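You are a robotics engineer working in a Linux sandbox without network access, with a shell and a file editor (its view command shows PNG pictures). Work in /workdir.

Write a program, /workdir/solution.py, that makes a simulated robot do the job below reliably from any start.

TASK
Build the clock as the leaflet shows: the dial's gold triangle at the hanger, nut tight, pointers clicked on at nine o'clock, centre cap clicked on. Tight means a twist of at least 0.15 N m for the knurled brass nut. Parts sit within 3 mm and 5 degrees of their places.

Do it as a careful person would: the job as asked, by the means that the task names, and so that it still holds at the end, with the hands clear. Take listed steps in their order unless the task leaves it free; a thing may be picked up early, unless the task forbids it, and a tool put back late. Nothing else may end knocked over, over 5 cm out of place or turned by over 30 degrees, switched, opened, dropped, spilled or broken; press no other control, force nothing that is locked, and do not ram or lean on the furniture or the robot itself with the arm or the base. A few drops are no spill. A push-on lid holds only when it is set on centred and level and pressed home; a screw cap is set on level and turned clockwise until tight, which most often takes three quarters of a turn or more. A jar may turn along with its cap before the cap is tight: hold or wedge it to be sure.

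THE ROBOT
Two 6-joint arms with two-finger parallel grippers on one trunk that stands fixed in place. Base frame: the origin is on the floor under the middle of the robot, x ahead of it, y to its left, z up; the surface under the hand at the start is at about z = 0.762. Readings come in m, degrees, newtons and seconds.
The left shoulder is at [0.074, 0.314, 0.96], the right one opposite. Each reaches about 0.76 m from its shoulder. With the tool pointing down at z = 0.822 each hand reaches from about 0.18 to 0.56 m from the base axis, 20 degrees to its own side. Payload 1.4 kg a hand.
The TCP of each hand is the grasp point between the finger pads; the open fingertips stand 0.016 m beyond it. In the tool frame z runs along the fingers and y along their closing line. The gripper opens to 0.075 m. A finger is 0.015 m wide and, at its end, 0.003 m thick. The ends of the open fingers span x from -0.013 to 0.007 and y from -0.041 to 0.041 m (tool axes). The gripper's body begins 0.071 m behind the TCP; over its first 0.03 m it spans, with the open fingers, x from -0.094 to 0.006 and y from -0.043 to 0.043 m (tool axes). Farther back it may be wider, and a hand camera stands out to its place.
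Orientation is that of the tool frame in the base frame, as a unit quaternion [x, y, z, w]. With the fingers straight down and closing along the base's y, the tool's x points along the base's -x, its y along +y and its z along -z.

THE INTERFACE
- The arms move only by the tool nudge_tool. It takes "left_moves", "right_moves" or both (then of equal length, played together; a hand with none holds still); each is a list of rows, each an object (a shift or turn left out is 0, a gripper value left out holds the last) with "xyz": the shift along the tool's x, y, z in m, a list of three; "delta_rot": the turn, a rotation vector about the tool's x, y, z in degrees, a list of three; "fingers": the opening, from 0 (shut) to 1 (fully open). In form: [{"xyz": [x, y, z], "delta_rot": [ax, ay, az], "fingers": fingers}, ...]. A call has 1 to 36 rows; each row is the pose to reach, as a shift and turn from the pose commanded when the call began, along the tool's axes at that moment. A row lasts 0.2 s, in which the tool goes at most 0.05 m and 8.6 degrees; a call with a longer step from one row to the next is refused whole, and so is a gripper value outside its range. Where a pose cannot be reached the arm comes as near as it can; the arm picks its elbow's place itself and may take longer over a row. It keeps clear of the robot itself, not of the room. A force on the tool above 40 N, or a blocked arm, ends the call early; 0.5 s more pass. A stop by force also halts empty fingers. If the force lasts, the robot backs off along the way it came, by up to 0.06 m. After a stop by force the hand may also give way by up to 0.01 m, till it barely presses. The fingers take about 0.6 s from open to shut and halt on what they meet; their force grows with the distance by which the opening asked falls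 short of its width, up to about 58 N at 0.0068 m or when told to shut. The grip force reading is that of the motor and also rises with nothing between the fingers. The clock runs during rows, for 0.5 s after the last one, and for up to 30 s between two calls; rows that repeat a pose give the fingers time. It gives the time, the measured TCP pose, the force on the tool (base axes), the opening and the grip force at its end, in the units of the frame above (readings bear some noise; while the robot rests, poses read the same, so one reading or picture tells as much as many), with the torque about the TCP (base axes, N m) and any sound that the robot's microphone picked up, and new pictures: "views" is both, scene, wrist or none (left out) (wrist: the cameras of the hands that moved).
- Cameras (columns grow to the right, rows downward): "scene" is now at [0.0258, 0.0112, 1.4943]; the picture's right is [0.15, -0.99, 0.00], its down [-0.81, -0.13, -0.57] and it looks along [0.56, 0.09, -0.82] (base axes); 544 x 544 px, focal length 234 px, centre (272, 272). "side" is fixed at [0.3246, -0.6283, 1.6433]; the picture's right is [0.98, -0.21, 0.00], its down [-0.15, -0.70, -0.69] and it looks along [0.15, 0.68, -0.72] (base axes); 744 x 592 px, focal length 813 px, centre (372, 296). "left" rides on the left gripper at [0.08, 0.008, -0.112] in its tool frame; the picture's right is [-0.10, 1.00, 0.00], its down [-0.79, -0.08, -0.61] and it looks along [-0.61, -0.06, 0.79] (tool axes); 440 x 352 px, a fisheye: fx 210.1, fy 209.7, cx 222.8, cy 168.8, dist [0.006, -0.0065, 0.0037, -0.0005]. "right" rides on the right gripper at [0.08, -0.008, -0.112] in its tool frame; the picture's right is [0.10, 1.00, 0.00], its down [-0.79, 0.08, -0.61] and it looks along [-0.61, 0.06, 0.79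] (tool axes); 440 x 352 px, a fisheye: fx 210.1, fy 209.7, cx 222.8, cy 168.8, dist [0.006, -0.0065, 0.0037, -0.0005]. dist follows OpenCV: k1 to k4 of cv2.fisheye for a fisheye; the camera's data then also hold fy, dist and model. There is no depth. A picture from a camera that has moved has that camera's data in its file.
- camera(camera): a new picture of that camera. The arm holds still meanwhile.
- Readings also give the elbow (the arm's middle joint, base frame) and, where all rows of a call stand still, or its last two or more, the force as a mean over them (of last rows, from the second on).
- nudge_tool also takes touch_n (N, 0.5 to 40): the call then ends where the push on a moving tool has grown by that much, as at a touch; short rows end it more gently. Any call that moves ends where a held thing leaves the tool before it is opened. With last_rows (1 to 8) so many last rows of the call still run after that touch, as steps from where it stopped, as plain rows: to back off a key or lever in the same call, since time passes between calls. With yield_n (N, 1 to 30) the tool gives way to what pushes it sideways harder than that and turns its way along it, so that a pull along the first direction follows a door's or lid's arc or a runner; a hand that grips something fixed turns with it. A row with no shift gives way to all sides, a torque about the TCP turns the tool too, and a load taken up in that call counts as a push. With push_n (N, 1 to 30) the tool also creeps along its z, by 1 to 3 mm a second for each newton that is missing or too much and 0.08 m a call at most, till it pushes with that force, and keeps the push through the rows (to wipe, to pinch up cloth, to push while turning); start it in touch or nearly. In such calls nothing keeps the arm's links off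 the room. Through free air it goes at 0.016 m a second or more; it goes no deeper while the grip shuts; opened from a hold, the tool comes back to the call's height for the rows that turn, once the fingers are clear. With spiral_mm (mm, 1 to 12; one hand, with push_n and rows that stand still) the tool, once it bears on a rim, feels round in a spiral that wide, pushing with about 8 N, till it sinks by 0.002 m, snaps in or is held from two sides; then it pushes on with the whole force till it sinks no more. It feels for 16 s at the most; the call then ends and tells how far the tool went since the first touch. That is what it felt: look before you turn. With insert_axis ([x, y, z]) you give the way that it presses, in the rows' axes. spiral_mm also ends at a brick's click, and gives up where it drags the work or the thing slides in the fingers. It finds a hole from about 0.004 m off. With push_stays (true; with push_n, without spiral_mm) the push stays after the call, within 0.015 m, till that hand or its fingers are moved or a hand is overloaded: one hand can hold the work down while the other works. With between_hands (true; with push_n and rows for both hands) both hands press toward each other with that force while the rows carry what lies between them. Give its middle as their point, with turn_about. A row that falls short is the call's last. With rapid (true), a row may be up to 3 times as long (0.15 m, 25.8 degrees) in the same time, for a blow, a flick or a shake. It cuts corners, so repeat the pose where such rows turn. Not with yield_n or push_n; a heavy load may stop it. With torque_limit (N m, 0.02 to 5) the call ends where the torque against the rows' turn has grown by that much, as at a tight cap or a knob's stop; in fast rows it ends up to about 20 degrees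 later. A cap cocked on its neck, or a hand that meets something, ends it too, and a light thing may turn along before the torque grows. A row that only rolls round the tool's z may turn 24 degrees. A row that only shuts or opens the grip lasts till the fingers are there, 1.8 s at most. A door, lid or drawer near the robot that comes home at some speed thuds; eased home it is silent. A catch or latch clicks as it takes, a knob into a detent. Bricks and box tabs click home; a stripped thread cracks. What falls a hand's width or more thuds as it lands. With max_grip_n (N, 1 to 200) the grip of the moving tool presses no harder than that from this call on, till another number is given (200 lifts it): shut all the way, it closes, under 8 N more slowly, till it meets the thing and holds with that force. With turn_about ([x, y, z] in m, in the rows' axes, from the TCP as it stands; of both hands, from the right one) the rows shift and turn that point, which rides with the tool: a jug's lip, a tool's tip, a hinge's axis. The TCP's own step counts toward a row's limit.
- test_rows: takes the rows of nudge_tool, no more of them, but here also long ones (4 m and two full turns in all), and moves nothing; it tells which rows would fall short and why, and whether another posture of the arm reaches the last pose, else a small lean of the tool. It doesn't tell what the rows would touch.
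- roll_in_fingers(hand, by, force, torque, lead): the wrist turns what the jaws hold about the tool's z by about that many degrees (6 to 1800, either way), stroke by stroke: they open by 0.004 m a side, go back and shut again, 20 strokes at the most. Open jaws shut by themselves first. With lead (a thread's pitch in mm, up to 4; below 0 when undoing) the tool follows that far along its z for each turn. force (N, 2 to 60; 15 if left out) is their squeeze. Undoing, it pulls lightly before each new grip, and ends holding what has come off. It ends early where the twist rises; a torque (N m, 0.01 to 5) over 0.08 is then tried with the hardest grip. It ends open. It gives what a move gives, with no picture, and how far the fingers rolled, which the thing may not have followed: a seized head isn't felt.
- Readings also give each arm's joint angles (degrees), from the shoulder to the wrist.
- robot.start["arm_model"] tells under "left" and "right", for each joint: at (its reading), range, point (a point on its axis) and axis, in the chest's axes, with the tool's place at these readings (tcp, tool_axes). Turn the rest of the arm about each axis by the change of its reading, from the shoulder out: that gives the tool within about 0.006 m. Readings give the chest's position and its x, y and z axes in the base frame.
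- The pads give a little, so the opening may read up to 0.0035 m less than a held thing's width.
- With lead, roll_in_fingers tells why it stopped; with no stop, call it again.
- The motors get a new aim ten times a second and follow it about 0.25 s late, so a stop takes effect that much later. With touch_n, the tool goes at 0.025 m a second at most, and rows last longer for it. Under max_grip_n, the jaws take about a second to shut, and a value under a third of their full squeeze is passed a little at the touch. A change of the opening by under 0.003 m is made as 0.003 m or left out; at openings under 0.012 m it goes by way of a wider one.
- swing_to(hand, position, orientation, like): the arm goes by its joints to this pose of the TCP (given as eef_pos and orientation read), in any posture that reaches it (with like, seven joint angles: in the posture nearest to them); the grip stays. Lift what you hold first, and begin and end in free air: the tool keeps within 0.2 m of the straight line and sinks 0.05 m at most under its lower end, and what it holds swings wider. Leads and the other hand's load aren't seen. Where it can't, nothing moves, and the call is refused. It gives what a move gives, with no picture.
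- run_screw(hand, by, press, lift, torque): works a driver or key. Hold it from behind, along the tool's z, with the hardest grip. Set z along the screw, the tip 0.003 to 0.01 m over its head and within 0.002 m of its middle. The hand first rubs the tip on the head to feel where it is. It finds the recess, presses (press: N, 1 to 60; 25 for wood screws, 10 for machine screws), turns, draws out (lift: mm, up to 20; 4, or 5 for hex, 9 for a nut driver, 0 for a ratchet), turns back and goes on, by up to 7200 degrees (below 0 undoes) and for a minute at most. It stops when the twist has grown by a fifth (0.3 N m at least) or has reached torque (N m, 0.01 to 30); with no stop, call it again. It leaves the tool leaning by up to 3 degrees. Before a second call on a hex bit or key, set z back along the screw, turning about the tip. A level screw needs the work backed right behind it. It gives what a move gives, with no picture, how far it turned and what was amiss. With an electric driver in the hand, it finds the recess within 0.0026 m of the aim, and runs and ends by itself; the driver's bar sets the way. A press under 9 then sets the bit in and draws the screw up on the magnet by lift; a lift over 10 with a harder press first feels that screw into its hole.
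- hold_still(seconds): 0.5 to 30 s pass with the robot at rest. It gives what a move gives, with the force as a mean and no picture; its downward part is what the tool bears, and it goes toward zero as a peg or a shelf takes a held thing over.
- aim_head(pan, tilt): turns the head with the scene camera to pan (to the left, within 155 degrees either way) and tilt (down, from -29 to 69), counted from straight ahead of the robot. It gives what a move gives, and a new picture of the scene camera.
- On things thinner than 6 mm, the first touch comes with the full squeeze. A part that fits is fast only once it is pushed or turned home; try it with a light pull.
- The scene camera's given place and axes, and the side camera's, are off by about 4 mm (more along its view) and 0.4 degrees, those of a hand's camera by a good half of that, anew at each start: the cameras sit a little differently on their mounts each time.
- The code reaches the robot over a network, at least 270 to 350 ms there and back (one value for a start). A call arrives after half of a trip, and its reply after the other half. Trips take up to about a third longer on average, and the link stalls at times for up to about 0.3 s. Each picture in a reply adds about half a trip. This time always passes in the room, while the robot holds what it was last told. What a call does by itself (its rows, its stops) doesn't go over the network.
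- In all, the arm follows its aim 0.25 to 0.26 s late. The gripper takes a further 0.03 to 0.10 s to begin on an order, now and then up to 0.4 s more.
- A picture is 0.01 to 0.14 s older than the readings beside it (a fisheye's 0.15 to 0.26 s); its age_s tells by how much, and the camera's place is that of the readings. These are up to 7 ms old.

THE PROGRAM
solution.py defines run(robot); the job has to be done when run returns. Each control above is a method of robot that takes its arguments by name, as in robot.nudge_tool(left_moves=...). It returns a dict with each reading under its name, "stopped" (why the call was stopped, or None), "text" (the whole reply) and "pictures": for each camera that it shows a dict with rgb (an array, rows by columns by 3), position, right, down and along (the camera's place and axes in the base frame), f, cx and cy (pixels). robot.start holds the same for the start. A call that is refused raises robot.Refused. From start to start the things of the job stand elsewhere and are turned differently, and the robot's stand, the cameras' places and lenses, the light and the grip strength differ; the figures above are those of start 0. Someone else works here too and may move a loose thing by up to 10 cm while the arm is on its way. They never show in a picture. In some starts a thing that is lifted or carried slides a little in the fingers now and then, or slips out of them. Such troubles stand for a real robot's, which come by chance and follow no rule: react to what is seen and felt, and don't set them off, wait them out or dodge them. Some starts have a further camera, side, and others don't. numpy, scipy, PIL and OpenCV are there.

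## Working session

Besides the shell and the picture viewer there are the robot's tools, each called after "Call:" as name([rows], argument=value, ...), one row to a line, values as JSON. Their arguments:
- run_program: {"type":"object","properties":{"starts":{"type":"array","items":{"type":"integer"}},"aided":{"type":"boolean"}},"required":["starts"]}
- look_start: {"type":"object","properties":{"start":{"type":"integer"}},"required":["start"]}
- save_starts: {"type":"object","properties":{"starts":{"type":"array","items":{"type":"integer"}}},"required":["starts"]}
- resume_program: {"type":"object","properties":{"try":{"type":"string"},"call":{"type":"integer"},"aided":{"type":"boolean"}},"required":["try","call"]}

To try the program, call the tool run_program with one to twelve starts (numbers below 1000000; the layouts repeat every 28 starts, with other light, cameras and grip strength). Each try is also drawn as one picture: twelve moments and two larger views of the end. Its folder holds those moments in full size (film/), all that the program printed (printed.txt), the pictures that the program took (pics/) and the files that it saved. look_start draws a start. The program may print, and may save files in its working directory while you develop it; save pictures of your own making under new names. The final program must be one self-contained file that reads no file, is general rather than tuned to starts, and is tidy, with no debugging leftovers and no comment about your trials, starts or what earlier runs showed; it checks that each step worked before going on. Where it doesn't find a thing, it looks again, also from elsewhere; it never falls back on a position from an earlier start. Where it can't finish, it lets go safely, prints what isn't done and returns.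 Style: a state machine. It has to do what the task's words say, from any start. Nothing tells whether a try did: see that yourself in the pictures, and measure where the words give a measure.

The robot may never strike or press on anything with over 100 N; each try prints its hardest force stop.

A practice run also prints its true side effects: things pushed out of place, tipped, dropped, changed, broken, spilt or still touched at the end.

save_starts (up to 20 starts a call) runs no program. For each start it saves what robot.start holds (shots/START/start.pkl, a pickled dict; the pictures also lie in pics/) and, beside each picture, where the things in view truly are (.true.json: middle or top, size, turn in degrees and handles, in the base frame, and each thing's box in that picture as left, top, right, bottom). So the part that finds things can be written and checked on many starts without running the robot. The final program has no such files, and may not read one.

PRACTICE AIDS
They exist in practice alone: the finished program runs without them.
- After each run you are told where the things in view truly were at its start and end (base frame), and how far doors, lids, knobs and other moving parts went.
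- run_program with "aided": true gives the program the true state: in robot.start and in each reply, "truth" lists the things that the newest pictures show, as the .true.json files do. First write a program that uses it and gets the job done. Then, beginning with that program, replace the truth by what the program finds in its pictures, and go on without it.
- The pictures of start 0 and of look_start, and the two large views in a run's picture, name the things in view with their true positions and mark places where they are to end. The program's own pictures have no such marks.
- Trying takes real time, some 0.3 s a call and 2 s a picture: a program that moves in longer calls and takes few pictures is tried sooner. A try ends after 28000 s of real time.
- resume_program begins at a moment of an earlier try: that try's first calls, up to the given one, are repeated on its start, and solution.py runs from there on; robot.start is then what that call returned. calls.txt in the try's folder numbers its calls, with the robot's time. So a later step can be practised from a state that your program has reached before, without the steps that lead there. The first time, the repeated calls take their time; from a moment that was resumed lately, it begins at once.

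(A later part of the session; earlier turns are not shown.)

```bash
cd /workdir; cat src/05_arm.py src/06_world.py src/07_parts.py
```

```text
# ---------------------------------------------------------------- the arms

JOINTS = [0, 1, 3, 4, 5, 6]                                # the third reading belongs to no joint
STIFFNESS = np.array([80, 80, 80, 10, 10, 10.0])           # N m per radian
FRICTION = np.array([0.45, 1.5, 0.9, 1.4, 0.95, 0.85])     # lag of a moving joint behind its command
BACKLASH = np.array([0.17, 0, 0, 0, 0.12, 0.12])
FLEX = np.array([0, 0.035, 0.035, 0.035, 0, 0])
KICK = np.array([[0.95, 3.1, 1.9, 1.6, 1.3, 1.1],          # pulse that just frees a joint, downward
                 [1.0, 2.4, 1.5, 1.8, 1.3, 1.1]])          # and upward in its reading
KICK_RANGE = np.array([1.6, 1.6, 1.6, 2.2, 2.2, 2.2])      # how many times stronger it may have to be
YIELD = np.array([0.5, 1.2, 1.0, 0.5, 0.45, 0.45])         # travel per degree of pulse beyond that
UPRIGHT, SIDEWAYS = (0, 1, 3), (0, 1, 4)                   # joints to pulse, by how the hand is held
FULL_OPENING = 0.075


class Chain:
    """Kinematics of one arm."""

    def __init__(self, start, side):
        model = start['arm_model'][side]
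        chest = frame(start['chest position'], np.array(start['chest axes']).T)
        self.zero = np.array(model['at'])[JOINTS]
        self.low, self.high = np.array(model['range'])[JOINTS].T
        self.points = apply(chest, np.array(model['point'])[JOINTS])
        self.axes = unit(np.array(model['axis'])[JOINTS]) @ chest[:3, :3].T
        self.tool = chest @ frame(model['tcp'], Rotation.from_matrix(np.array(model['tool_axes']).T).as_matrix())

    def forward(self, q):
        """Tool pose and Jacobian (per radian) at these joint angles."""
        T, points, axes = np.eye(4), [], []
        for point, axis, angle in zip(self.points, self.axes, np.radians(q - self.zero)):
            points.append(apply(T, point))
            axes.append(T[:3, :3] @ axis)
            R = rotation(axis * angle)
            T = T @ frame(point - R @ point, R)
        T = T @ self.tool
        return T, np.vstack([np.cross(axes, T[:3, 3] - np.array(points)).T, np.array(axes).T])

    def pose(self, q):
        return self.forward(q)[0]

    def inverse(self, goal, q):
        """Joint angles for a pose, sought from q on; None if there are none."""
        weights = np.array([1, 1, 1, 0.2, 0.2, 0.2])
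        for _ in range(40):
            T, J = self.forward(q)
            error, J = twist(goal, T) * weights, J * weights[:, None]
            if np.linalg.norm(error) < 1e-5:
                return q
            step = np.degrees(np.linalg.solve(J.T @ J + 1e-5 * np.eye(6), J.T @ error))
            q = q + step * min(1, 15 / np.abs(step).max())
        return None

    def margin(self, q):
        """Degrees left to the nearest joint limit or to a stretched elbow."""
        return min((q - self.low).min(), (self.high - q).min(), q[2] - 22)


class Arm:
    """One arm: where it is thought to be, and moves that allow for its friction."""

    def __init__(self, world, side):
        start = world.robot.start
        self.world, self.side, self.sign = world, side, 1 if side == 'left' else -1
        self.chain = Chain(start, side)
        self.read(start)
        self.resync()
        self.offset = np.zeros(6)        # true joint angles less their readings
        self.bias = np.zeros(6)          # what the offsets left unexplained at the last sight
        self.band, self.centre = FRICTION.copy(), np.zeros(6)   # friction as learned: half width and middle
        self.kicks = {joints: KICK.copy() for joints in (UPRIGHT, SIDEWAYS)}
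        self.camera = inv(self.reading) @ Shot(start['pictures'][side]).pose
        self.part, self.load = None, None   # the part in the fingers, and its pose in the tool frame

    def read(self, reply):
        place = np.array(reply[self.side + '_eef_pos'])
        self.reading = frame(place, Rotation.from_quat(reply[self.side + '_orientation']).as_matrix())
        q = np.array(reply[self.side + '_joint angles'])[JOINTS]
        T, J = self.chain.forward(q)
        J = np.radians(J[:3])    # the place is given more finely than the angles
        self.q = q + J.T @ np.linalg.solve(J @ J.T + np.eye(3) * 1e-5, place - T[:3, 3])
        self.opening = reply[self.side + '_gripper_width']
        self.torque = np.array(reply[self.side + '_ft_torque'])

    def resync(self):
        """At the start, and after a stop of either arm, the commanded pose is the measured one."""
        self.command, self.aim, self.anchor = self.q.copy(), self.reading.copy(), None

    @property
    def link(self):
        """Joint readings without the backlash and flex that the command causes."""
        strain = self.command - self.q
        return self.q - BACKLASH * np.clip(strain / 0.08, -1, 1) - FLEX * strain

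    @property
    def modelled(self):
        return self.chain.pose(self.link + self.offset)

    @property
    def pose(self):
        return shifted(self.modelled, self.bias)

    def jacobian(self, point=ORIGIN):
        """Jacobian of a point given in the tool frame."""
        T, J = self.chain.forward(self.q + self.offset)
        J[:3] += np.cross(J[3:].T, T[:3, :3] @ point).T
        return J

    def radial(self, place):
        """Azimuth of a place as seen from the shoulder."""
        x, y, _ = place - self.chain.points[0]
        return np.degrees(np.arctan2(y, x))

    def solve(self, T, near=None):
        if near is None:
            near = np.array([-self.radial(T[:3, 3]), 40, 90, 0, 90, 0])
        q = self.chain.inverse(shifted(T, -self.bias), near + self.offset)
        if q is None or self.chain.margin(q - self.offset) < 0:
            raise OutOfReach(f'the {self.side} arm cannot reach {np.round(T[:3, 3], 3)}')
        return q - self.offset

    def bend(self, poses, margin=5):
        """The elbow's least bend over these poses; zero if one is out of reach or near a joint's limit.

        A nearly straight arm cannot be moved finely.
        """
        q, least = None, np.inf
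        for T in poses:
            try:
                q = self.solve(T, q)
            except OutOfReach:
                return 0
            least = min(least, q[2] if self.chain.margin(q) >= margin else 0)
        return least

    def strain_for(self, force, point):
        """Joint commands beyond the links that make a point of the tool push with this force."""
        return np.degrees(self.jacobian(point)[:3].T @ force / STIFFNESS)

    def play(self, commands, opening=None, **options):
        """Sends joint commands as rows, a row for each unless the step is too long."""
        poses, last = [], self.aim
        for q in commands:
            T = self.chain.pose(q)
            step = twist(T, last)
            count = int(max(np.linalg.norm(step[:3]) / 0.045, np.degrees(np.linalg.norm(step[3:])) / 8)) + 1
            poses += [shifted(last, step * (i + 1) / count) for i in range(count)]
            last = T
        fingers = {} if opening is None else {'fingers': float(np.clip(opening / FULL_OPENING, 0, 1))}
        self.anchor = None
        for first in range(0, len(poses), 36):
            batch = poses[first:first + 36]
            rows = [dict(xyz=T[:3, 3].tolist(), delta_rot=np.degrees(rotation_vector(T[:3, :3])).tolist(), **fingers)
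                    for T in inv(self.aim) @ batch]
            reply = self.world.call('nudge_tool', **{self.side + '_moves': rows}, **options)
            if any('out of reach' in key for key in reply):
                self.world.call('swing_to', hand=self.side, position=reply[self.side + '_eef_pos'],
                                orientation=reply[self.side + '_orientation'], like=reply[self.side + '_joint angles'])
                self.resync()
                raise OutOfReach(f'the {self.side} arm fell short of its way')
            if reply['stopped']:
                for arm in self.world.arms:
                    arm.resync()
                raise Stopped(reply['stopped'])
            self.aim = batch[-1]
        self.command = np.array(commands[-1])

    def track(self, path, opening=None, strain=None, **options):
        """Takes the joints along a path, leading each by its friction; in free air that friction is learned."""
        start = last = self.q
        lag = np.clip(self.command - self.q - self.centre, -self.band, self.band)
        push = self.centre + (0 if strain is None else strain)
        commands = []
        for q in path:
            lag = np.clip(lag + (q - last) * self.band / 0.06, -self.band, self.band)
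            commands += [q + push + lag] if commands else [start + push + lag, q + push + lag]
            last = q
        self.play(commands + commands[-1:], opening, **options)
        if strain is None:
            way, miss = np.sign(lag), np.clip(path[-1] - self.q, -1, 1)
            telling = (np.abs(lag) >= self.band) & (((self.q - start) * way > 0.25) | (miss * way > 0.15))
            self.centre = np.clip(self.centre + 0.3 * miss * telling, -FRICTION, FRICTION)
            self.band = np.clip(self.band + 0.3 * miss * way * telling, 0.4 * FRICTION, 2 * FRICTION)

    def follow(self, poses, opening=None, **options):
        path = [self.q]
        for T in poses:
            path.append(self.solve(T, path[-1]))
        self.track(path[1:], opening, **options)

    def move(self, goal, opening=None, step=0.015, **options):
        """Straight line to a pose, step metres a row."""
        start = self.pose
        way = twist(goal, start)
        count = int(max(np.linalg.norm(way[:3]) / step, np.degrees(np.linalg.norm(way[3:])) / 5)) + 1
        self.follow([shifted(start, way * (i + 1) / count) for i in range(count)], opening, **options)

    def glide(self, goal, opening=None):
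        """Straight line in the joints to a pose, for long ways through free air."""
        end = self.solve(goal)
        way = twist(goal, self.pose)
        count = int(max(np.linalg.norm(way[:3]) / 0.025, np.abs(end - self.q).max() / 5)) + 2
        ease = (1 - np.cos(np.linspace(0, np.pi, count + 1)[1:, None])) / 2
        self.track(self.q + (end - self.q) * ease, opening)

    def relax(self, opening=None, rows=2, **options):
        """Takes the strain off the joints where they stand."""
        self.play([self.link + self.centre] * rows, opening, **options)

    def pulse(self, shift, azimuth, point, look, joints):
        """Moves a point of the tool a little by one short pulse on three joints; look() then tells how far.

        A steady command would first wind a joint up against its friction and then let it jump.
        The shift is along the azimuth, across it and upward; with no height, the coarse shoulder joint is spared.
        """
        kicks, joints, axes = self.kicks[joints], list(joints), about_z(azimuth)
        at = self.link if self.anchor is None else self.anchor
        before, J = apply(self.pose, point), axes.T @ np.radians(self.jacobian(point)[:3])
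        wanted, got = np.zeros((2, 6))
        movers = joints if len(shift) == 3 else joints[::2]
        wanted[movers] = np.linalg.solve(J[:len(shift), movers], shift)
        size = np.abs(wanted) * np.linalg.norm(J, axis=0)
        used = (size > [0.0002, 0.0004, 0.0002, 0.0002, 0.0002, 0.0002]) | (size == size.max())
        way, entry = np.sign(wanted), ((wanted > 0).astype(int), np.arange(6))
        kick = kicks[entry]
        height = kick + 0.8 * np.abs(wanted) / YIELD
        rest = at + self.centre
        rest[joints] = (at + (kicks[1] - kicks[0]) / 4)[joints]
        self.play([rest, np.where(used, at + way * height, rest), rest + wanted * used])
        look()
        got[joints] = np.linalg.solve(J[:, joints], (apply(self.pose, point) - before) @ axes)
        self.anchor = 0.8 * (at + got) + 0.2 * self.link
        freed = got * way > [0.02, 0.04, 0.04, 0.05, 0.05, 0.05]
        change = 0.4 * (height - kick) + np.where(freed, -0.4 * got * way / YIELD, 0.03 * KICK[entry])
        kicks[entry] = np.clip(kick + change * used, 0.5 * KICK[entry], KICK_RANGE * KICK[entry])

    def servo(self, point, goal, look, azimuth, tolerance, tries=25):
        """Pulses a point of the tool to its goal; tolerances are along the azimuth, across it and upward."""
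        for _ in range(tries):
            error = (goal - apply(self.pose, point)) @ about_z(azimuth)
            off = np.abs(error) > tolerance
            if not off.any():
                return
            shift = np.sign(error) * np.clip(np.abs(error) - 0.3 * np.array(tolerance), 0, 0.003)
            self.pulse(shift if off[2] else shift[:2], azimuth, point, look, UPRIGHT)
        raise Trouble(f'the {self.side} hand does not settle in its place')

    def shoot(self):
        return Shot(self.world.call('camera', camera=self.side)['pictures'][self.side])

    def bodies(self):
        """The gripper and its load in the tool frame."""
        load = [(solid, self.load) for solid in SHAPES[self.part]] if self.part else []
        return at_origin(gripper(round(self.opening, 4))) + load


# ---------------------------------------------------------------- where everything is

class Thing:
    """Something that stands on the bench, with the parts that lie on it."""

    def __init__(self, name, height, solids, index):
        self.name, self.height, self.solids = name, height, solids
        self.states = slice(index, index + 4)   # x, y, z and heading in the world's estimate
        self.pose = np.eye(4)
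        self.parts = {}                         # poses in the thing's frame

    def names(self):
        """For each body, the part that it belongs to; the dial, which bears the dots, comes first."""
        names = sorted(self.parts, key=lambda name: name != 'dial')
        return [name for name in names for _ in SHAPES[name]] + [None] * len(self.solids)

    def bodies(self):
        names = sorted(self.parts, key=lambda name: name != 'dial')
        return [(solid, self.parts[name]) for name in names for solid in SHAPES[name]] + at_origin(self.solids)

    def dots(self):
        return apply(self.parts['dial'], DIAL_DOTS) if self.name == 'clock' and 'dial' in self.parts else None

    def place(self, name):
        return self.pose @ self.parts[name]

    def share_of(self, name, fit):
        """How much of one part's outline a fit of this thing has found."""
        own = np.array(self.names())[fit.owners] == name
        return fit.found[own].sum() / max(own.sum(), 8)


Finding = namedtuple('Finding', 'merit share pose')   # outline points found less those missed, and their share


def best(findings):
    return max(findings, key=lambda finding: finding.merit)


class World:
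    """The robot, the things, and a Kalman filter over their poses and the arms' joint offsets."""

    def __init__(self, robot):
        self.robot, self.clicked = robot, False
        self.arms = self.left, self.right = Arm(self, 'left'), Arm(self, 'right')
        self.clock = Thing('clock', MOVEMENT_TOP, [BLOCK, MOVEMENT, HANGER] + SHAFT, 12)
        self.hanger = Thing('hanger', MOVEMENT_TOP, [], 24)   # keeps its heading once the clock's is the dial's
        self.things = {thing.name: thing for thing in (
            self.clock, Thing('dial board', BOARD_TOP, board() + [DIAL_STAND], 16),
            Thing('pointer board', BOARD_TOP, board(), 20), self.hanger)}
        self.covariance = np.diag([np.radians(2.5) ** 2] * 12 + [0.0] * 16)

    def call(self, control, **arguments):
        reply = getattr(self.robot, control)(**arguments)
        if 'left_eef_pos' in reply:
            for arm in self.arms:
                arm.read(reply)
        self.clicked |= 'snap' in str(reply.get('heard'))
        return reply

    def other(self, arm):
        return self.right if arm is self.left else self.left

    def settle(self, thing, pose):
        """Starts a thing's estimate afresh from a rough pose."""
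        thing.pose = shifted(pose, (thing.height - pose[2, 3]) * UP)
        self.covariance[thing.states, :] = self.covariance[:, thing.states] = 0
        self.loosen(thing, 0.007, 2.3, 0.001)

    def tie(self, thing, other, degrees):
        """Sets a thing's estimate to that of another, turned by an angle."""
        thing.pose = other.pose @ frame(R=about_z(degrees))
        self.covariance[thing.states, :] = self.covariance[other.states, :]
        self.covariance[:, thing.states] = self.covariance[:, other.states]

    def loosen(self, thing, shift, degrees, height=0):
        """Allows for a thing having been pushed a little."""
        self.covariance[thing.states, thing.states] += np.diag([shift, shift, height, np.radians(degrees)]) ** 2

    def surroundings(self, arm, skip=()):
        """All bodies but those of some solids, in the frame of the arm's camera."""
        bodies = [body for each in self.arms for body in placed(each.bodies(), each.pose)]
        bodies += [body for each in self.things.values() for body in placed(each.bodies(), each.pose)]
        return placed([body for body in bodies if body[0] not in skip], inv(arm.pose @ arm.camera))

    def sight(self, arm, thing, span=0, learn=True):
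        """Finds a thing with a hand camera, within span degrees at first, and corrects the arm's pose by it."""
        guess, pivot = inv(arm.pose @ arm.camera) @ thing.pose, inv(arm.camera)[:3, 3]
        bodies, chosen = thing.bodies(), None
        others = self.surroundings(arm, [solid for solid, _ in bodies])

        def credit(fit):
            """A few edges are easily matched by chance, so they count only near the guess."""
            jump = twist(inv(arm.camera @ fit.pose), inv(arm.camera @ guess))
            far = max(np.linalg.norm(jump[:3]) / 0.002, np.degrees(np.linalg.norm(jump[3:]))) > 3.5 + span
            return 0 if far and fit.found.sum() < 80 else fit.share

        for _ in range(2):
            shot = arm.shoot()
            for degrees in (span, span + 4, span + 9):
                start = search(shot, bodies, guess, others, degrees) if degrees else guess
                prior = belief(0.02, 8) if degrees else belief(0.004, 2)
                fit = Fit(shot, bodies, start, others, prior, pivot, dots=thing.dots())
                if chosen is None or credit(fit) > credit(chosen) + 0.03:
                    chosen = fit
                if credit(chosen) > 0.6:
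                    break
            if credit(chosen) > 0.45:
                seen = arm.camera @ chosen.pose
                if learn:
                    self.update(arm, thing, seen)
                arm.bias = twist(thing.pose @ inv(seen), arm.modelled)
                return shot, chosen
        raise NotSeen(f'the {thing.name} does not show in the {arm.side} camera')

    def update(self, arm, thing, seen):
        """Kalman step for a thing seen at this pose in the arm's tool frame."""
        tool = thing.pose @ inv(seen)
        joints = slice(0, 6) if arm is self.left else slice(6, 12)
        H = np.zeros((6, len(self.covariance)))
        H[:, joints] = arm.jacobian()
        H[:, thing.states] = -np.c_[np.eye(6, 3), np.r_[np.cross(UP, tool[:3, 3] - thing.pose[:3, 3]), UP]]
        self.covariance += np.diag([np.radians(0.03)] * 12 + [0.0001, 0.0001, 0, 0.001] * 3 + [0] * 4) ** 2
        noise = np.diag([0.0015] * 3 + [np.radians(0.4)] * 3) ** 2
        miss = twist(tool, arm.modelled)
        if thing is not self.clock and miss @ np.linalg.solve(H @ self.covariance @ H.T + noise, miss) > 60:
            self.loosen(thing, 0.05, 15)     # someone has moved it
        gain = self.covariance @ H.T @ np.linalg.inv(H @ self.covariance @ H.T + noise)
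        change = gain @ miss
        self.covariance -= gain @ H @ self.covariance
        for each, offsets in zip(self.arms, np.degrees(change[:12]).reshape(2, 6)):
            each.offset = each.offset + offsets
        for each in self.things.values():
            x, y, z, turn = change[each.states]
            each.pose = shifted(each.pose, np.array([x, y, z, 0, 0, turn]))

    def measure(self, arm, shot, solids, pose, shift, degrees, span=0, dots=None):
        """Finds the pose of some solids in the base frame, near a given one.

        shift and degrees say how far off the given pose may be along and about the level line
        of sight, the level line across it and the vertical.
        """
        eye = arm.pose @ arm.camera
        line = pose[:3, 3] - eye[:3, 3]
        axes = eye[:3, :3].T @ about_z(np.degrees(np.arctan2(line[1], line[0])))
        guess, bodies, others = inv(eye) @ pose, at_origin(solids), self.surroundings(arm, solids)
        if span:
            guess = search(shot, bodies, guess, others, span)
        fit = Fit(shot, bodies, guess, others, belief(shift, degrees, axes), reaches=(5, 3, 2, 2), dots=dots)
        return Finding(2 * fit.found.sum() - len(fit.found), fit.share, eye @ fit.pose)


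# ---------------------------------------------------------------- the parts

@dataclass
class Part:
    board: str
    home: np.ndarray     # pose on its board
    width: float         # between the fingers
    bore: float          # radius of its hole
    hold: float          # height of the fingertips over its foot
    grip: float          # newtons
    rest: float          # height of its foot on the shaft: where the hand sets it down
    seat: float          # and where it ends
    angle: float = None  # from twelve o'clock, for a part that has to point somewhere


PARTS = {
    'spacer': Part('dial board', frame([0.05, -0.09, 0.0087]), 0.032, 0.005, -0.0025, 20, 0.004, 0),
    'dial': Part('dial board', frame([0.01, 0.04, 0.046]), 0.0065, 0.0048, 0, 40, 0.007, 0.004, 0),
    'washer': Part('dial board', frame([-0.045, -0.09, 0.0087]), 0.022, 0.0046, -0.0025, 15, 0.014, 0.010),
    'nut': Part('pointer board', frame([0.05, 0.075, 0.0087]), 0.025, 0.0044, 0.002, 30, 0.016, 0.012),
    'hour pointer': Part('pointer board', frame([0.05, -0.0662, 0.0087], about_z(90)),
                         0.016, 0.0031, 0.003, 60, 0.0228, 0.0217, 90),
    'minute pointer': Part('pointer board', frame([-0.0662, -0.03, 0.0087]),
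                           0.016, 0.0025, 0.003, 60, 0.0303, 0.0292, 0),
    'cap': Part('pointer board', frame([-0.0453, 0.075, 0.0087]), 0.013, 0.0012, 0.0018, 60, 0.0382, 0.037),
}
CLICKING = ('hour pointer', 'minute pointer', 'cap')
LEDGES = {SHAFT_TOP: 0.0009, 0.0355: 0.0023, 0.0295: 0.0029, 0.0215: 0.0039}   # the shaft's radius under each
TRAVEL_HEIGHT = MOVEMENT_TOP + SHAFT_TOP + 0.035
DROOP = 6                # a pointer that is not clicked on hangs its tip by this angle
PITCH = 0.00075          # of the nut's thread
TWIST = 0.26             # N m at which the nut is left; about 0.06 of the reading is the wrist's friction
DIAL_LEAD = 1.7          # the dial is set ahead by this much, since the nut drags it clockwise


def pinch(place, azimuth, tilt):
    """Tool pose whose fingertips reach down to a place, with the flat of the pads just over it."""
    R = lean(azimuth, tilt)
    return frame(place - np.interp(tilt, (25, 45), (0.0018, 0)) * toward(azimuth) - R @ CORNER, R)


def edgewise(centre, azimuth, dip):
    """Tool pose that takes a level dial by its faces, from the side."""
    R = about_z(azimuth) @ about_y(dip) @ lean(0, 90) @ about_z(-90)
    return frame(centre - DIAL_RADIUS * toward(azimuth) + 0.01 * R[:, 2], R)


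def at_rim(centre, azimuth, gap):
    """Tool pose with the upright backs of the shut fingers a gap from the dial's rim."""
    R = lean(azimuth, 38)
    return frame(centre - (DIAL_RADIUS + gap + 0.0095) * toward(azimuth) - 0.014 * UP - R @ CORNER, R)


def over_blade(angle):
    """Whether a finger stands over a pointer whose blade is at this angle from the hand's azimuth."""
    return 46 < abs(wrap(angle)) < 134


def aloft(T):
    """The pose above T with the fingertips at travelling height."""
    return shifted(T, (TRAVEL_HEIGHT - apply(T, CORNER)[2]) * UP)


def slack(part, height):
    """How far off the shaft's axis a part at this height may be before its next step down."""
    ahead = [radius for top, radius in LEDGES.items() if max(part.rest, height - 0.006) < top < height + 0.0015]
    return np.clip(0.7 * (part.bore - max(ahead)), 0.00045, 0.0012) if ahead else 0.0012
```

```bash
cd /workdir; sed -n 1,260p src/08_job.py
```

```text
# ---------------------------------------------------------------- the job

class Moves:
    """What the states share: where the work stands, and the moves and looks they are made of."""

    def __init__(self, robot):
        self.world = World(robot)
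        self.clock = self.world.clock
        self.todo = list(PARTS)
        self.faults = []                      # what is on but not right, and cannot be undone
        self.tries = Counter()
        self.arm = None                       # the hand at work
        self.grasp = None                     # its tilt, and its azimuth at the shaft
        self.taken_at = None                  # the thing from which it took the part, and its pose over that
        self.lost_at = None                   # where a missing part was last known to be
        self.strokes = None                   # tilt, first and last azimuth of a stroke round the nut
        self.play = np.eye(2) * 0.0008 ** 2   # covariance of the dial's place about the shaft
        for name, part in PARTS.items():
            self.world.things[part.board].parts[name] = part.home

    @property
    def name(self):
        return self.todo[0] if self.todo else 'clock'

    @property
    def part(self):
        return PARTS[self.name]

    @property
    def board(self):
        return self.world.things[self.part.board]

    @property
    def holder(self):
        """The thing on or beside which the part lies; None while it is held or missing."""
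        return next((thing for thing in self.world.things.values() if self.name in thing.parts), None)

    @property
    def threaded(self):
        return self.holder is self.clock and np.hypot(*self.clock.parts[self.name][:2, 3]) < 0.005

    @property
    def astray(self):
        """Whether the part lies neither on its peg nor on the shaft."""
        return not self.threaded and not np.array_equal(self.holder.parts[self.name], self.part.home)

    @property
    def waiting(self):
        """Whether the part has yet to click."""
        return self.name in CLICKING and not self.world.clicked

    @property
    def shaft(self):
        return self.clock.pose[:3, 3]

    @property
    def dial_angle(self):
        return heading(inv(self.world.hanger.pose) @ self.clock.pose)

    @property
    def twelve(self):
        return heading(self.clock.pose) - self.dial_angle / 2

    @property
    def variation(self):
        """0 at first, then 1 and -1 in turn: a step that failed is tried a little differently."""
        return (0, 1, -1)[self.tries[self.name] % 3]

    def on_shaft(self, height):
        return self.shaft + height * UP

    def off_its_hour(self, pose):
        """The turn that a pointer at this pose still needs."""
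        return wrap(self.twelve + self.part.angle - heading(pose))

    def count(self, what, most):
        self.tries[what] += 1
        if self.tries[what] > most:
            raise Trouble(f'{most} {what} were not enough')

    # ---- getting about

    def rise(self, arm):
        """Takes the hand up to travelling height, and a little nearer if it cannot go straight up."""
        if apply(arm.pose, CORNER)[2] < TRAVEL_HEIGHT - 0.008:
            back = -toward(arm.radial(arm.pose[:3, 3]))
            goals = [shifted(aloft(arm.pose), by * back) for by in (0, 0.01, 0.02, 0.04)]
            arm.move(max(goals, key=lambda goal: arm.bend([goal], margin=1) > 0))

    def park(self, arm):
        goal = frame([0.25, 0.46 * arm.sign, 1.0], lean(0, 0))
        if np.linalg.norm(arm.pose[:3, 3] - goal[:3, 3]) > 0.07:
            self.rise(arm)
            arm.glide(goal)

    def take_over(self, arm):
        """Makes this the hand at work, with the other one out of its way."""
        self.park(self.world.other(arm))
        self.arm = arm
        self.rise(arm)

    def overlook(self, arm, swing=0, back=0.02, height=0.09):
        """Takes the open hand to where its camera sees the whole clock, swing degrees round from straight on."""
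        azimuth = arm.radial(self.shaft) + swing
        for more, tilt in ((0, 40), (0.01, 45), (0.025, 48), (0.04, 50), (0.06, 50)):
            post = frame(self.on_shaft(height) - (back + more) * toward(azimuth), lean(azimuth, tilt))
            if arm.bend([post]) > 38:
                break
        self.rise(arm)
        arm.glide(post, FULL_OPENING)
        arm.relax()

    # ---- looking

    def find(self, wanted, again=False):
        """Finds things, given with their patches, from the head, which is turned if need be."""
        for arm in self.world.arms:
            self.park(arm)
        wanted = dict(wanted)
        for pan in (0, 20, -20):
            shot = Shot(self.world.call('aim_head', pan=pan, tilt=55)['pictures']['scene'])
            for name in list(wanted):
                thing = self.world.things[name]
                pose = locate(shot, wanted[name], thing.pose if again else None)
                if pose is not None:
                    self.world.settle(thing, pose)
                    del wanted[name]
            if not wanted:
                return
        raise NotSeen(f'the {" and the ".join(wanted)} cannot be seen from the head')

    def holds(self, arm):
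        return abs(arm.opening - self.part.width + 0.001) < 0.0035

    def find_part(self, arm, shot, guess, shift, degrees):
        """Measures the part; if its outline fits badly, it is also tried higher, lower and turned."""
        def measure(pose):
            return self.world.measure(arm, shot, SHAPES[self.name], pose, shift, degrees)

        found = measure(guess)
        if found.share < 0.8:
            turns = [0] if self.part.angle is None else range(-28, 29, 7)
            other = best(measure(shifted(turned(guess, guess[:3, 3], about_z(turn)), up * UP))
                         for turn in turns for up in (0, -0.0025, 0.0025))
            if other.merit > found.merit + 6:
                return other
        return found

    def check_load(self, arm, shot):
        """Measures how the part sits in the fingers; returns the share of its outline that was found."""
        if not self.holds(arm):
            raise Trouble('it has left the fingers')
        found = self.find_part(arm, shot, arm.pose @ arm.load, (0.0001, 0.001, 0.001), 3)
        if found.share > 0.4:
            arm.load = inv(arm.pose) @ found.pose
        return found.share

    def fit_dial(self, arm, shot, guess, span):
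        """Measures the dial, with x toward the triangle if that shows."""
        found = self.world.measure(arm, shot, SHAPES['dial'], guess, 0.01, (5, 5, 1), span)
        for _ in range(2):
            angle, _ = triangle_angle(shot, inv(arm.pose @ arm.camera) @ found.pose)
            found = self.world.measure(arm, shot, SHAPES['dial'], found.pose @ frame(R=about_z(angle)),
                                       0.005, 3, dots=DIAL_DOTS)
        return found

    def see_dial(self, arm, guess, span=0):
        """The dial's pose. Seen from low down its outline changes much with its tilt, so several are tried."""
        across = unit(np.cross(UP, (guess - arm.pose @ arm.camera)[:3, 3]))
        for wider, enough in ((0, 0.68 if span else 0.6), (4, 0.62), (9, 0.5)):
            shot, findings = arm.shoot(), []
            for tip in (0, 4, -4, 8, -8):
                start = turned(guess, guess[:3, 3], rotation(np.radians(tip) * across))
                findings.append(self.fit_dial(arm, shot, start, span + wider))
                if best(findings).share > (0.85 if span + wider else 0.7):
                    break
            if best(findings).share > enough:
                return best(findings).pose
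        raise NotSeen(f'the dial does not show in the {arm.side} camera')

    def note_dial(self, pose):
        """Turns the clock's frame to the triangle of a dial at this pose, which has to lie flat on the spacer."""
        pose, seat = inv(self.world.hanger.pose) @ pose, PARTS['dial'].seat * UP
        self.clock.parts['dial'], self.clock.solids = frame(seat), SHAFT
        self.world.tie(self.clock, self.world.hanger, heading(pose))
        self.world.loosen(self.clock, 0.0007, 3)
        if abs(pose[2, 3] - seat[2]) > 0.009 or slant(pose) > 5:
            raise Trouble('the dial does not lie flat on the spacer')

    def read_dial(self, arm):
        """Looks at the dial from above and returns its angle from the hanger."""
        for swing in (0, 25, -25):
            self.overlook(arm, swing + 10 * self.variation, back=0.04)
            self.note_dial(self.see_dial(arm, self.clock.place('dial'), span=5))
            shot, fit = self.world.sight(arm, self.clock, span=3)
            angle, match = triangle_angle(shot, fit.pose @ self.clock.parts['dial'])
            if match > 0.25 and abs(angle) < 3:
                return self.dial_angle
        raise NotSeen('the gold triangle does not show')

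    def centre_dial(self, arm, shot):
        """The dial's hole is wide, so the shaft is measured against the dial, which serves as the landmark."""
        if 'dial' not in self.clock.parts:
            return
        _, share, pose = self.world.measure(arm, shot, SHAFT, self.clock.pose, (0.0001, 0.002, 0.0002), 0.1)
        self.play += np.eye(2) * 0.0001 ** 2
        if share > 0.5:
            line = apply(inv(self.clock.pose) @ arm.pose, arm.camera[:3, 3])
            across = unit(np.array([-line[1], line[0]]))
            gain = self.play @ across / (across @ self.play @ across + 0.0002 ** 2)
            self.play -= np.outer(gain, across @ self.play)
            shift = np.r_[gain * (across @ (inv(self.clock.pose) @ pose)[:2, 3]), 0]
            self.clock.parts['dial'] = shifted(self.clock.parts['dial'], -shift)
            arm.bias[:3] -= self.clock.pose[:3, :3] @ shift

    def find_shaft(self, arm):
        """Measures afresh, from two sides, where the shaft stands in the dial's hole."""
        self.play = np.eye(2) * 0.0008 ** 2
        for swing in (-30, 30):
            self.overlook(arm, swing, back=0.01, height=0.08)
            self.centre_dial(arm, self.world.sight(arm, self.clock, span=5)[0])

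    def survey_part(self, arm):
        """Looks over the clock and returns the part's pose in the clock's frame."""
        for swing in (0, 25, -25):
            self.overlook(arm, swing + 10 * self.variation, back=0.01, height=0.08)
            shot, _ = self.world.sight(arm, self.clock, span=5)
            _, share, pose = self.find_part(arm, shot, self.clock.place(self.name), (0.0003, 0.001, 0.002), (0.5, 0.5, 5))
            if self.name == 'spacer':
                # Black on black shows no edge, but the spacer hides the foot of the brass bush.
                to_camera = inv(arm.pose @ arm.camera)
                front = 0.0039 * unit(inv(to_camera)[:3, 3] - self.shaft) * [1, 1, 0]
                probes = apply(to_camera, [self.on_shaft(height) + front for height in (0.001, 0.012)])
                foot, brass = sample(shot.light, shot.project(probes)[None])[0] @ [1, 0, -1]
                share = 1 - foot / max(brass, 1e-3)
            if share > (0.3 if self.part.angle is None else 0.6):
                return inv(self.clock.pose) @ pose
        self.miss()

    def miss(self):
        """Notes that the part is not where it was thought to lie."""
        holder = self.holder
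        self.lost_at = holder.place(self.name)[:3, 3]
        del holder.parts[self.name]
        raise NotSeen(f'it does not show on the {holder.name}')

    def likely_poses(self, arm, shot):
        """Poses in which a missing part may lie: on its peg, on the shaft, or flat where its colour shows."""
        solids, eye = SHAPES[self.name], arm.pose @ arm.camera
        middle, size = np.mean([solid.middle for solid in solids], 0), sum(solid.size for solid in solids)
        turns = [about_z(angle) for angle in (range(0, 360, 12) if self.part.angle is not None else [0])]
        poses = [self.board.pose @ self.part.home] + [frame(self.on_shaft(self.part.rest), R) for R in turns]
        scene = self.world.surroundings(arm) + [(BENCH, inv(eye))]
        mask = colour_maps(shot)[solids[0].material] > 0.5
        _, _, blobs, pixels = cv2.connectedComponentsWithStats(mask.astype(np.uint8))
        for blob, pixel in zip(blobs[1:], pixels[1:]):
            (body,), (distance,) = cast(scene, shot.ray(pixel)[None])
            ground, breadth = scene[body][0], blob[2:4].max() * distance / shot.focal[0]
            if distance < 0.32 and ground.size > 0.06 and ground.material != 'robot' and 0.6 < breadth / size < 3:
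```

```bash
cd /workdir; sed -n 261,520p src/08_job.py
```

```text
                ray = eye[:3, :3] @ shot.ray(pixel)
                place = eye[:3, 3] + ray * (distance + middle[2] / ray[2])
                poses += [frame(place - R @ middle, R) for R in turns]
        return poses

    def spot(self, place, swing, guesses=None):
        """Looks at a place for a missing part; returns the guesses that the picture bears out, with their findings."""
        arm = min(self.world.arms, key=lambda arm: abs(arm.radial(place)))
        azimuth = arm.radial(place) + swing
        posts = [aloft(frame(place - back * toward(azimuth), lean(azimuth, 25))) for back in (0.09, 0.14, 0.19)]
        posts = [post for post in posts if arm.bend([post]) > 40]
        if not posts:
            return []
        self.take_over(arm)
        arm.glide(posts[0], FULL_OPENING)
        landmark = min((self.board, self.clock), key=lambda thing: np.linalg.norm((thing.pose[:3, 3] - place)[:2]))
        with suppress(NotSeen):
            self.world.sight(arm, landmark, span=9)
        shot = arm.shoot()
        guesses = guesses or self.likely_poses(arm, shot)
        pairs = [(guess, self.measure_loose(arm, shot, guess)) for guess in guesses]
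        return sorted((pair for pair in pairs if pair[1].share > 0.65), key=lambda pair: -pair[1].merit)

    def measure_loose(self, arm, shot, guess):
        """Measures a part that lies flat on something, where nothing holds it in its place."""
        return self.world.measure(arm, shot, SHAPES[self.name], guess, (0.003, 0.003, 0.0002), (0.3, 0.3, 6))

    def note_part(self, pose):
        """Notes that the missing part has been found in this pose."""
        nearest = min((thing for thing in self.world.things.values() if thing.solids),
                      key=lambda thing: np.linalg.norm((thing.pose - pose)[:2, 3]))
        pose = inv(nearest.pose) @ frame(pose[:3, 3], about_z(heading(pose)))
        off_home = twist(pose, self.part.home)
        at_home = np.linalg.norm(off_home[:3]) < 0.004 and (self.part.angle is None or abs(off_home[5]) < 0.05)
        nearest.parts[self.name] = self.part.home if nearest is self.board and at_home else pose

    # ---- handling

    def clearance(self, T):
        """How far a hand that comes down to this pose stays from the clock, and from the dial on its stand."""
        stand, points = self.world.things['dial board'], apply(T, HAND_POINTS)
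        columns = [(apply(stand.pose, PARTS['dial'].home[:3, 3] + DIAL_THICKNESS * UP),
                    DIAL_RADIUS if 'dial' in stand.parts else 0.03)]
        if not self.threaded:
            pointer_on = 'hour pointer' in self.clock.parts and self.name != 'hour pointer'
            columns += [(self.on_shaft(0.01), DIAL_RADIUS), (self.on_shaft(SHAFT_TOP), 0.045 if pointer_on else 0.005)]
        return min([np.maximum(np.hypot(*(points - top)[:, :2].T) - radius, points[:, 2] - top[2]).min()
                    for top, radius in columns if top[2] > points[:, 2].min() + 0.004], default=np.inf)

    def approaches(self, arm):
        """Azimuths at which an arm might take the part and bring it to the shaft, with a cost, the best first."""
        source, ahead = self.holder.place(self.name), arm.radial(self.shaft)
        options = []
        for swing in range(-68, 69, 4):
            there, here, cost = arm.radial(source[:3, 3]) + swing, 0, 0.1 * abs(swing)
            if self.part.angle is not None:
                blade = wrap(heading(source) - there)
                wanted = wrap(self.twelve + self.part.angle - blade - ahead)
                here = np.clip(wanted, -30, 30)
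                cost += 0.15 * abs(here) + 0.5 * abs(wanted - here) + 25 * over_blade(blade)
            options.append((cost, there, ahead + here))
        return sorted(options)

    def plan(self, arm):
        """A score, the tilt, and the azimuths at the part and at the shaft, at which an arm moves it best."""
        place, options = self.holder.place(self.name)[:3, 3], []
        for cost, there, here in self.approaches(arm):
            for tilt in range(26, 53, 2):
                ends = pinch(place, there, tilt), pinch(self.on_shaft(self.part.seat), here, tilt)
                room = self.clearance(ends[0])
                bend = room > 0.008 and arm.bend([aloft(T) for T in ends]) and arm.bend(ends)
                if bend:
                    score = min(bend, 54 + 7 * self.variation) - 0.5 * tilt - 2 * max(tilt - 44, 0)
                    options.append((score - cost - 1000 * max(0.03 - room, 0), tilt, there, here))
            if len(options) > 20:
                break
        return max(options, default=(-np.inf, 0, 0, 0))

    def pick_up(self, arm, load):
        """Notes that the fingers hold the part, at this pose in the tool frame."""
        if not self.holds(arm):
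            raise Trouble(f'the fingers closed to {arm.opening * 1000:.0f} mm')
        holder = self.holder
        self.taken_at = holder, inv(holder.pose) @ arm.pose
        if holder is not self.clock:
            self.world.loosen(holder, 0.001, 0.5)
        arm.part, arm.load = self.name, load
        del holder.parts[self.name]

    def lay(self, height, angle):
        """Notes that the part lies on the shaft, at this height and angle."""
        droop = DROOP if self.part.angle is not None and self.waiting else 0
        self.clock.parts[self.name] = frame(height * UP, about_z(angle) @ about_y(droop))

    def put_down(self, arm, height):
        self.lay(height, heading(inv(self.clock.pose) @ arm.pose @ arm.load))
        arm.part = None

    def let_go(self, arm, lift=0.02):
        arm.relax()
        arm.relax(self.part.width + 0.015, rows=3)
        arm.move(shifted(arm.pose, lift * UP), step=0.005)

    def withdraw(self, arm):
        """Opens the fingers, draws the hand back along them and takes it up."""
        arm.part = None
        for opening in (self.part.width + 0.005, self.part.width + 0.017):
            arm.relax(max(arm.opening, opening), rows=3)
        if apply(arm.pose, CORNER)[2] < TRAVEL_HEIGHT - 0.008:
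            arm.move(shifted(arm.pose, -0.045 * arm.pose[:3, 2]), step=0.006)
        self.rise(arm)

    def lower(self, arm, look, joints, doubt):
        """Lowers the held part round the shaft.

        Where it lands on a ledge, it is lifted and tried at the likeliest place that is left.
        doubt is how far off its measured place may be, along the arm and across it.
        """
        azimuth = arm.radial(self.shaft)
        places = np.mgrid[-20:21, -20:21].reshape(2, -1).T * 0.0002
        chance = np.exp(-0.5 * np.sum((places / doubt) ** 2, 1))

        def where():
            return (apply(arm.pose, arm.load[:3, 3]) - self.shaft) @ about_z(azimuth)

        def pulse(shift):
            arm.pulse(shift, azimuth, arm.load[:3, 3], look, joints)

        for _ in range(12):
            touches = self.sink(places[chance.argmax()], where, pulse, arm.kicks[joints])
            ledge = where()[2]
            if ledge < self.part.rest + 0.002:
                return
            for touch in touches:
                chance *= 1 - 0.6 * np.exp(-0.5 * np.sum((places - touch) ** 2, 1) / slack(self.part, ledge) ** 2)
            for _ in range(5):
                if where()[2] < ledge + 0.0008:
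                    pulse(np.array([0, 0, 0.0015]))
            look(closely=True)
        raise Trouble('it does not go down the shaft')

    def sink(self, aim, where, pulse, kicks):
        """Pulses the held part down at a place about the shaft's axis; returns where it would go no lower."""
        part, learned = self.part, kicks.copy()
        lowest, touches, steers = where()[2], [], 0
        while where()[2] > part.rest + 0.001:
            at = where()
            room, steer = slack(part, at[2]), np.clip(0.85 * (aim - at[:2]), -0.003, 0.003)
            if len(touches) >= (3 if min(abs(at[2] - top) for top in [part.rest, *LEDGES]) < 0.002 else 8):
                kicks[:] = learned    # it was not friction that held the joints back
                break
            if np.abs(aim - at[:2]).max() > room and steers < (10 if at[2] > SHAFT_TOP + 0.001 else 3):
                steers += 1
                pulse(steer)
                continue
            pulse(np.r_[steer, -min(at[2] - part.rest, 3.3 * room)])
            touches, steers = touches + [where()[:2]], 0
            if where()[2] < lowest - 0.0004:
                lowest, touches, learned = where()[2], [], kicks.copy()
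        return touches

    def bear_down(self, arm, point, most):
        """Presses a point of the tool down ever harder till the part clicks, leaning a little outward."""
        at, way = arm.link, 0.15 * toward(arm.radial(self.shaft)) - UP
        for force in (6, 11, *range(15, most + 1, 3)):
            if not self.world.clicked:
                with suppress(Stopped, OutOfReach):
                    arm.play([at + arm.strain_for(force * way, point)] * 3)
        with suppress(Stopped):
            arm.play([at] * 3)

    def turn(self, arm, start, by):
        """Turns the hand about the shaft till it is at an angle to a start pose, bearing down lightly."""
        axis, now = self.on_shaft(self.part.rest), wrap(heading(arm.pose) - heading(start))
        arc = [turned(start, axis, about_z(a)) for a in np.linspace(now, by, int(abs(by - now) / 4.5) + 2)[1:]]
        arm.follow(arc, strain=arm.strain_for(-2.5 * UP, apply(inv(start), axis)))

    def sweep(self, arm):
        """A score, the tilt, and the first and last azimuth of an arm's best stroke round the nut."""
        options, ahead = [], arm.radial(self.shaft)
        for tilt in (28, 32, 36, 40, 44):
            first, last = (max([a for a in range(0, most + 1, 5) if least < arm.bend(
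                [pinch(self.on_shaft(height), ahead + way * a, tilt) for height in (0.014, 0.03)])], default=-50)
                for way, most, least in ((1, 50, 54), (-1, 55, 42)))
            options.append((first + last - 1.5 * tilt, tilt, ahead + first, ahead - last))
        return max(options)

    def at_nut(self, azimuth, above):
        foot = self.clock.parts['nut'][2, 3]
        return pinch(self.on_shaft(max(foot + 0.0005, 0.014) + above), azimuth, self.strokes[0])

    def go_to_nut(self):
        """Brings the hand that can turn the nut farthest over it."""
        arm = max(self.world.arms, key=self.sweep)
        self.take_over(arm)
        self.overlook(arm)
        self.world.sight(arm, self.clock, span=9)
        self.strokes = _, first, last = self.sweep(arm)[1:]
        if first - last < 30:
            raise OutOfReach('neither hand can turn it')
        arm.move(self.at_nut(arm.radial(self.shaft), 0.02), self.part.width + 0.015)
        self.centre_dial(arm, self.world.sight(arm, self.clock)[0])
        return first, last

    def stroke(self, first, last, grip, steps=1):
        """Takes the nut at one azimuth, turns it to the other in steps and lets go.

        Returns the number of the step at which its twist ended the turn, or None.
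        """
        world, arm, part = self.world, self.arm, self.part

        def look():
            world.sight(arm, self.clock, learn=False)

        now = np.degrees(np.arctan2(arm.pose[1, 2], arm.pose[0, 2]))
        way = np.linspace(now, first, int(abs(first - now) / 7) + 2)
        arm.follow([self.at_nut(azimuth, 0.011) for azimuth in way], part.width + 0.015)
        world.loosen(self.clock, 0.0002, 1)
        self.centre_dial(arm, world.sight(arm, self.clock)[0])
        arm.move(self.at_nut(first, 0.001), step=0.004)
        look()
        arm.servo(CORNER, apply(self.at_nut(first, 0), CORNER), look, first, (0.002, 0.0016, 0.0013))
        arm.relax(0, rows=5, max_grip_n=grip)
        start, tight_at = arm.pose, None
        for step in range(1, steps + 1):
            if not self.holds(arm):
                raise Trouble(f'the fingers closed to {arm.opening * 1000:.0f} mm')
            self.turn(arm, start, (last - first) * step / steps)
            if steps > 1 and arm.torque[2] > TWIST:
                tight_at = step
                break
        foot = self.clock.parts['nut'][2, 3] + PITCH * wrap(heading(arm.pose) - heading(start)) / 360
        self.clock.parts['nut'] = frame(max(part.seat, foot) * UP)
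        self.let_go(arm, lift=0.011)
        return tight_at

    def rub(self, arm, by):
        """Turns the dial with the backs of the shut fingers on its rim."""
        centre = self.on_shaft(PARTS['dial'].seat + DIAL_THICKNESS / 2)
        azimuth = arm.radial(centre) - by / 2
        run_up = azimuth - 3 * np.sign(by)    # takes up the joints' slack before the touch
        arm.glide(aloft(at_rim(centre, run_up, 0.015)), 0)
        self.world.sight(arm, self.clock, span=5)
        arm.move(at_rim(centre, run_up, 0.012))
        arm.move(at_rim(centre, azimuth, 0.003), step=0.003, strain=0)
        arm.move(at_rim(centre, azimuth, 0), step=0.002, strain=arm.strain_for(1.5 * toward(azimuth), CORNER))
        arc = [at_rim(centre, azimuth + a, -0.001) for a in np.linspace(0, by, int(abs(by) / 3) + 3)[1:]]
        arm.follow(arc, strain=arm.strain_for(1.5 * toward(azimuth + by / 2), CORNER))
        arm.move(at_rim(centre, azimuth + by, 0.012), step=0.004, strain=0)
```

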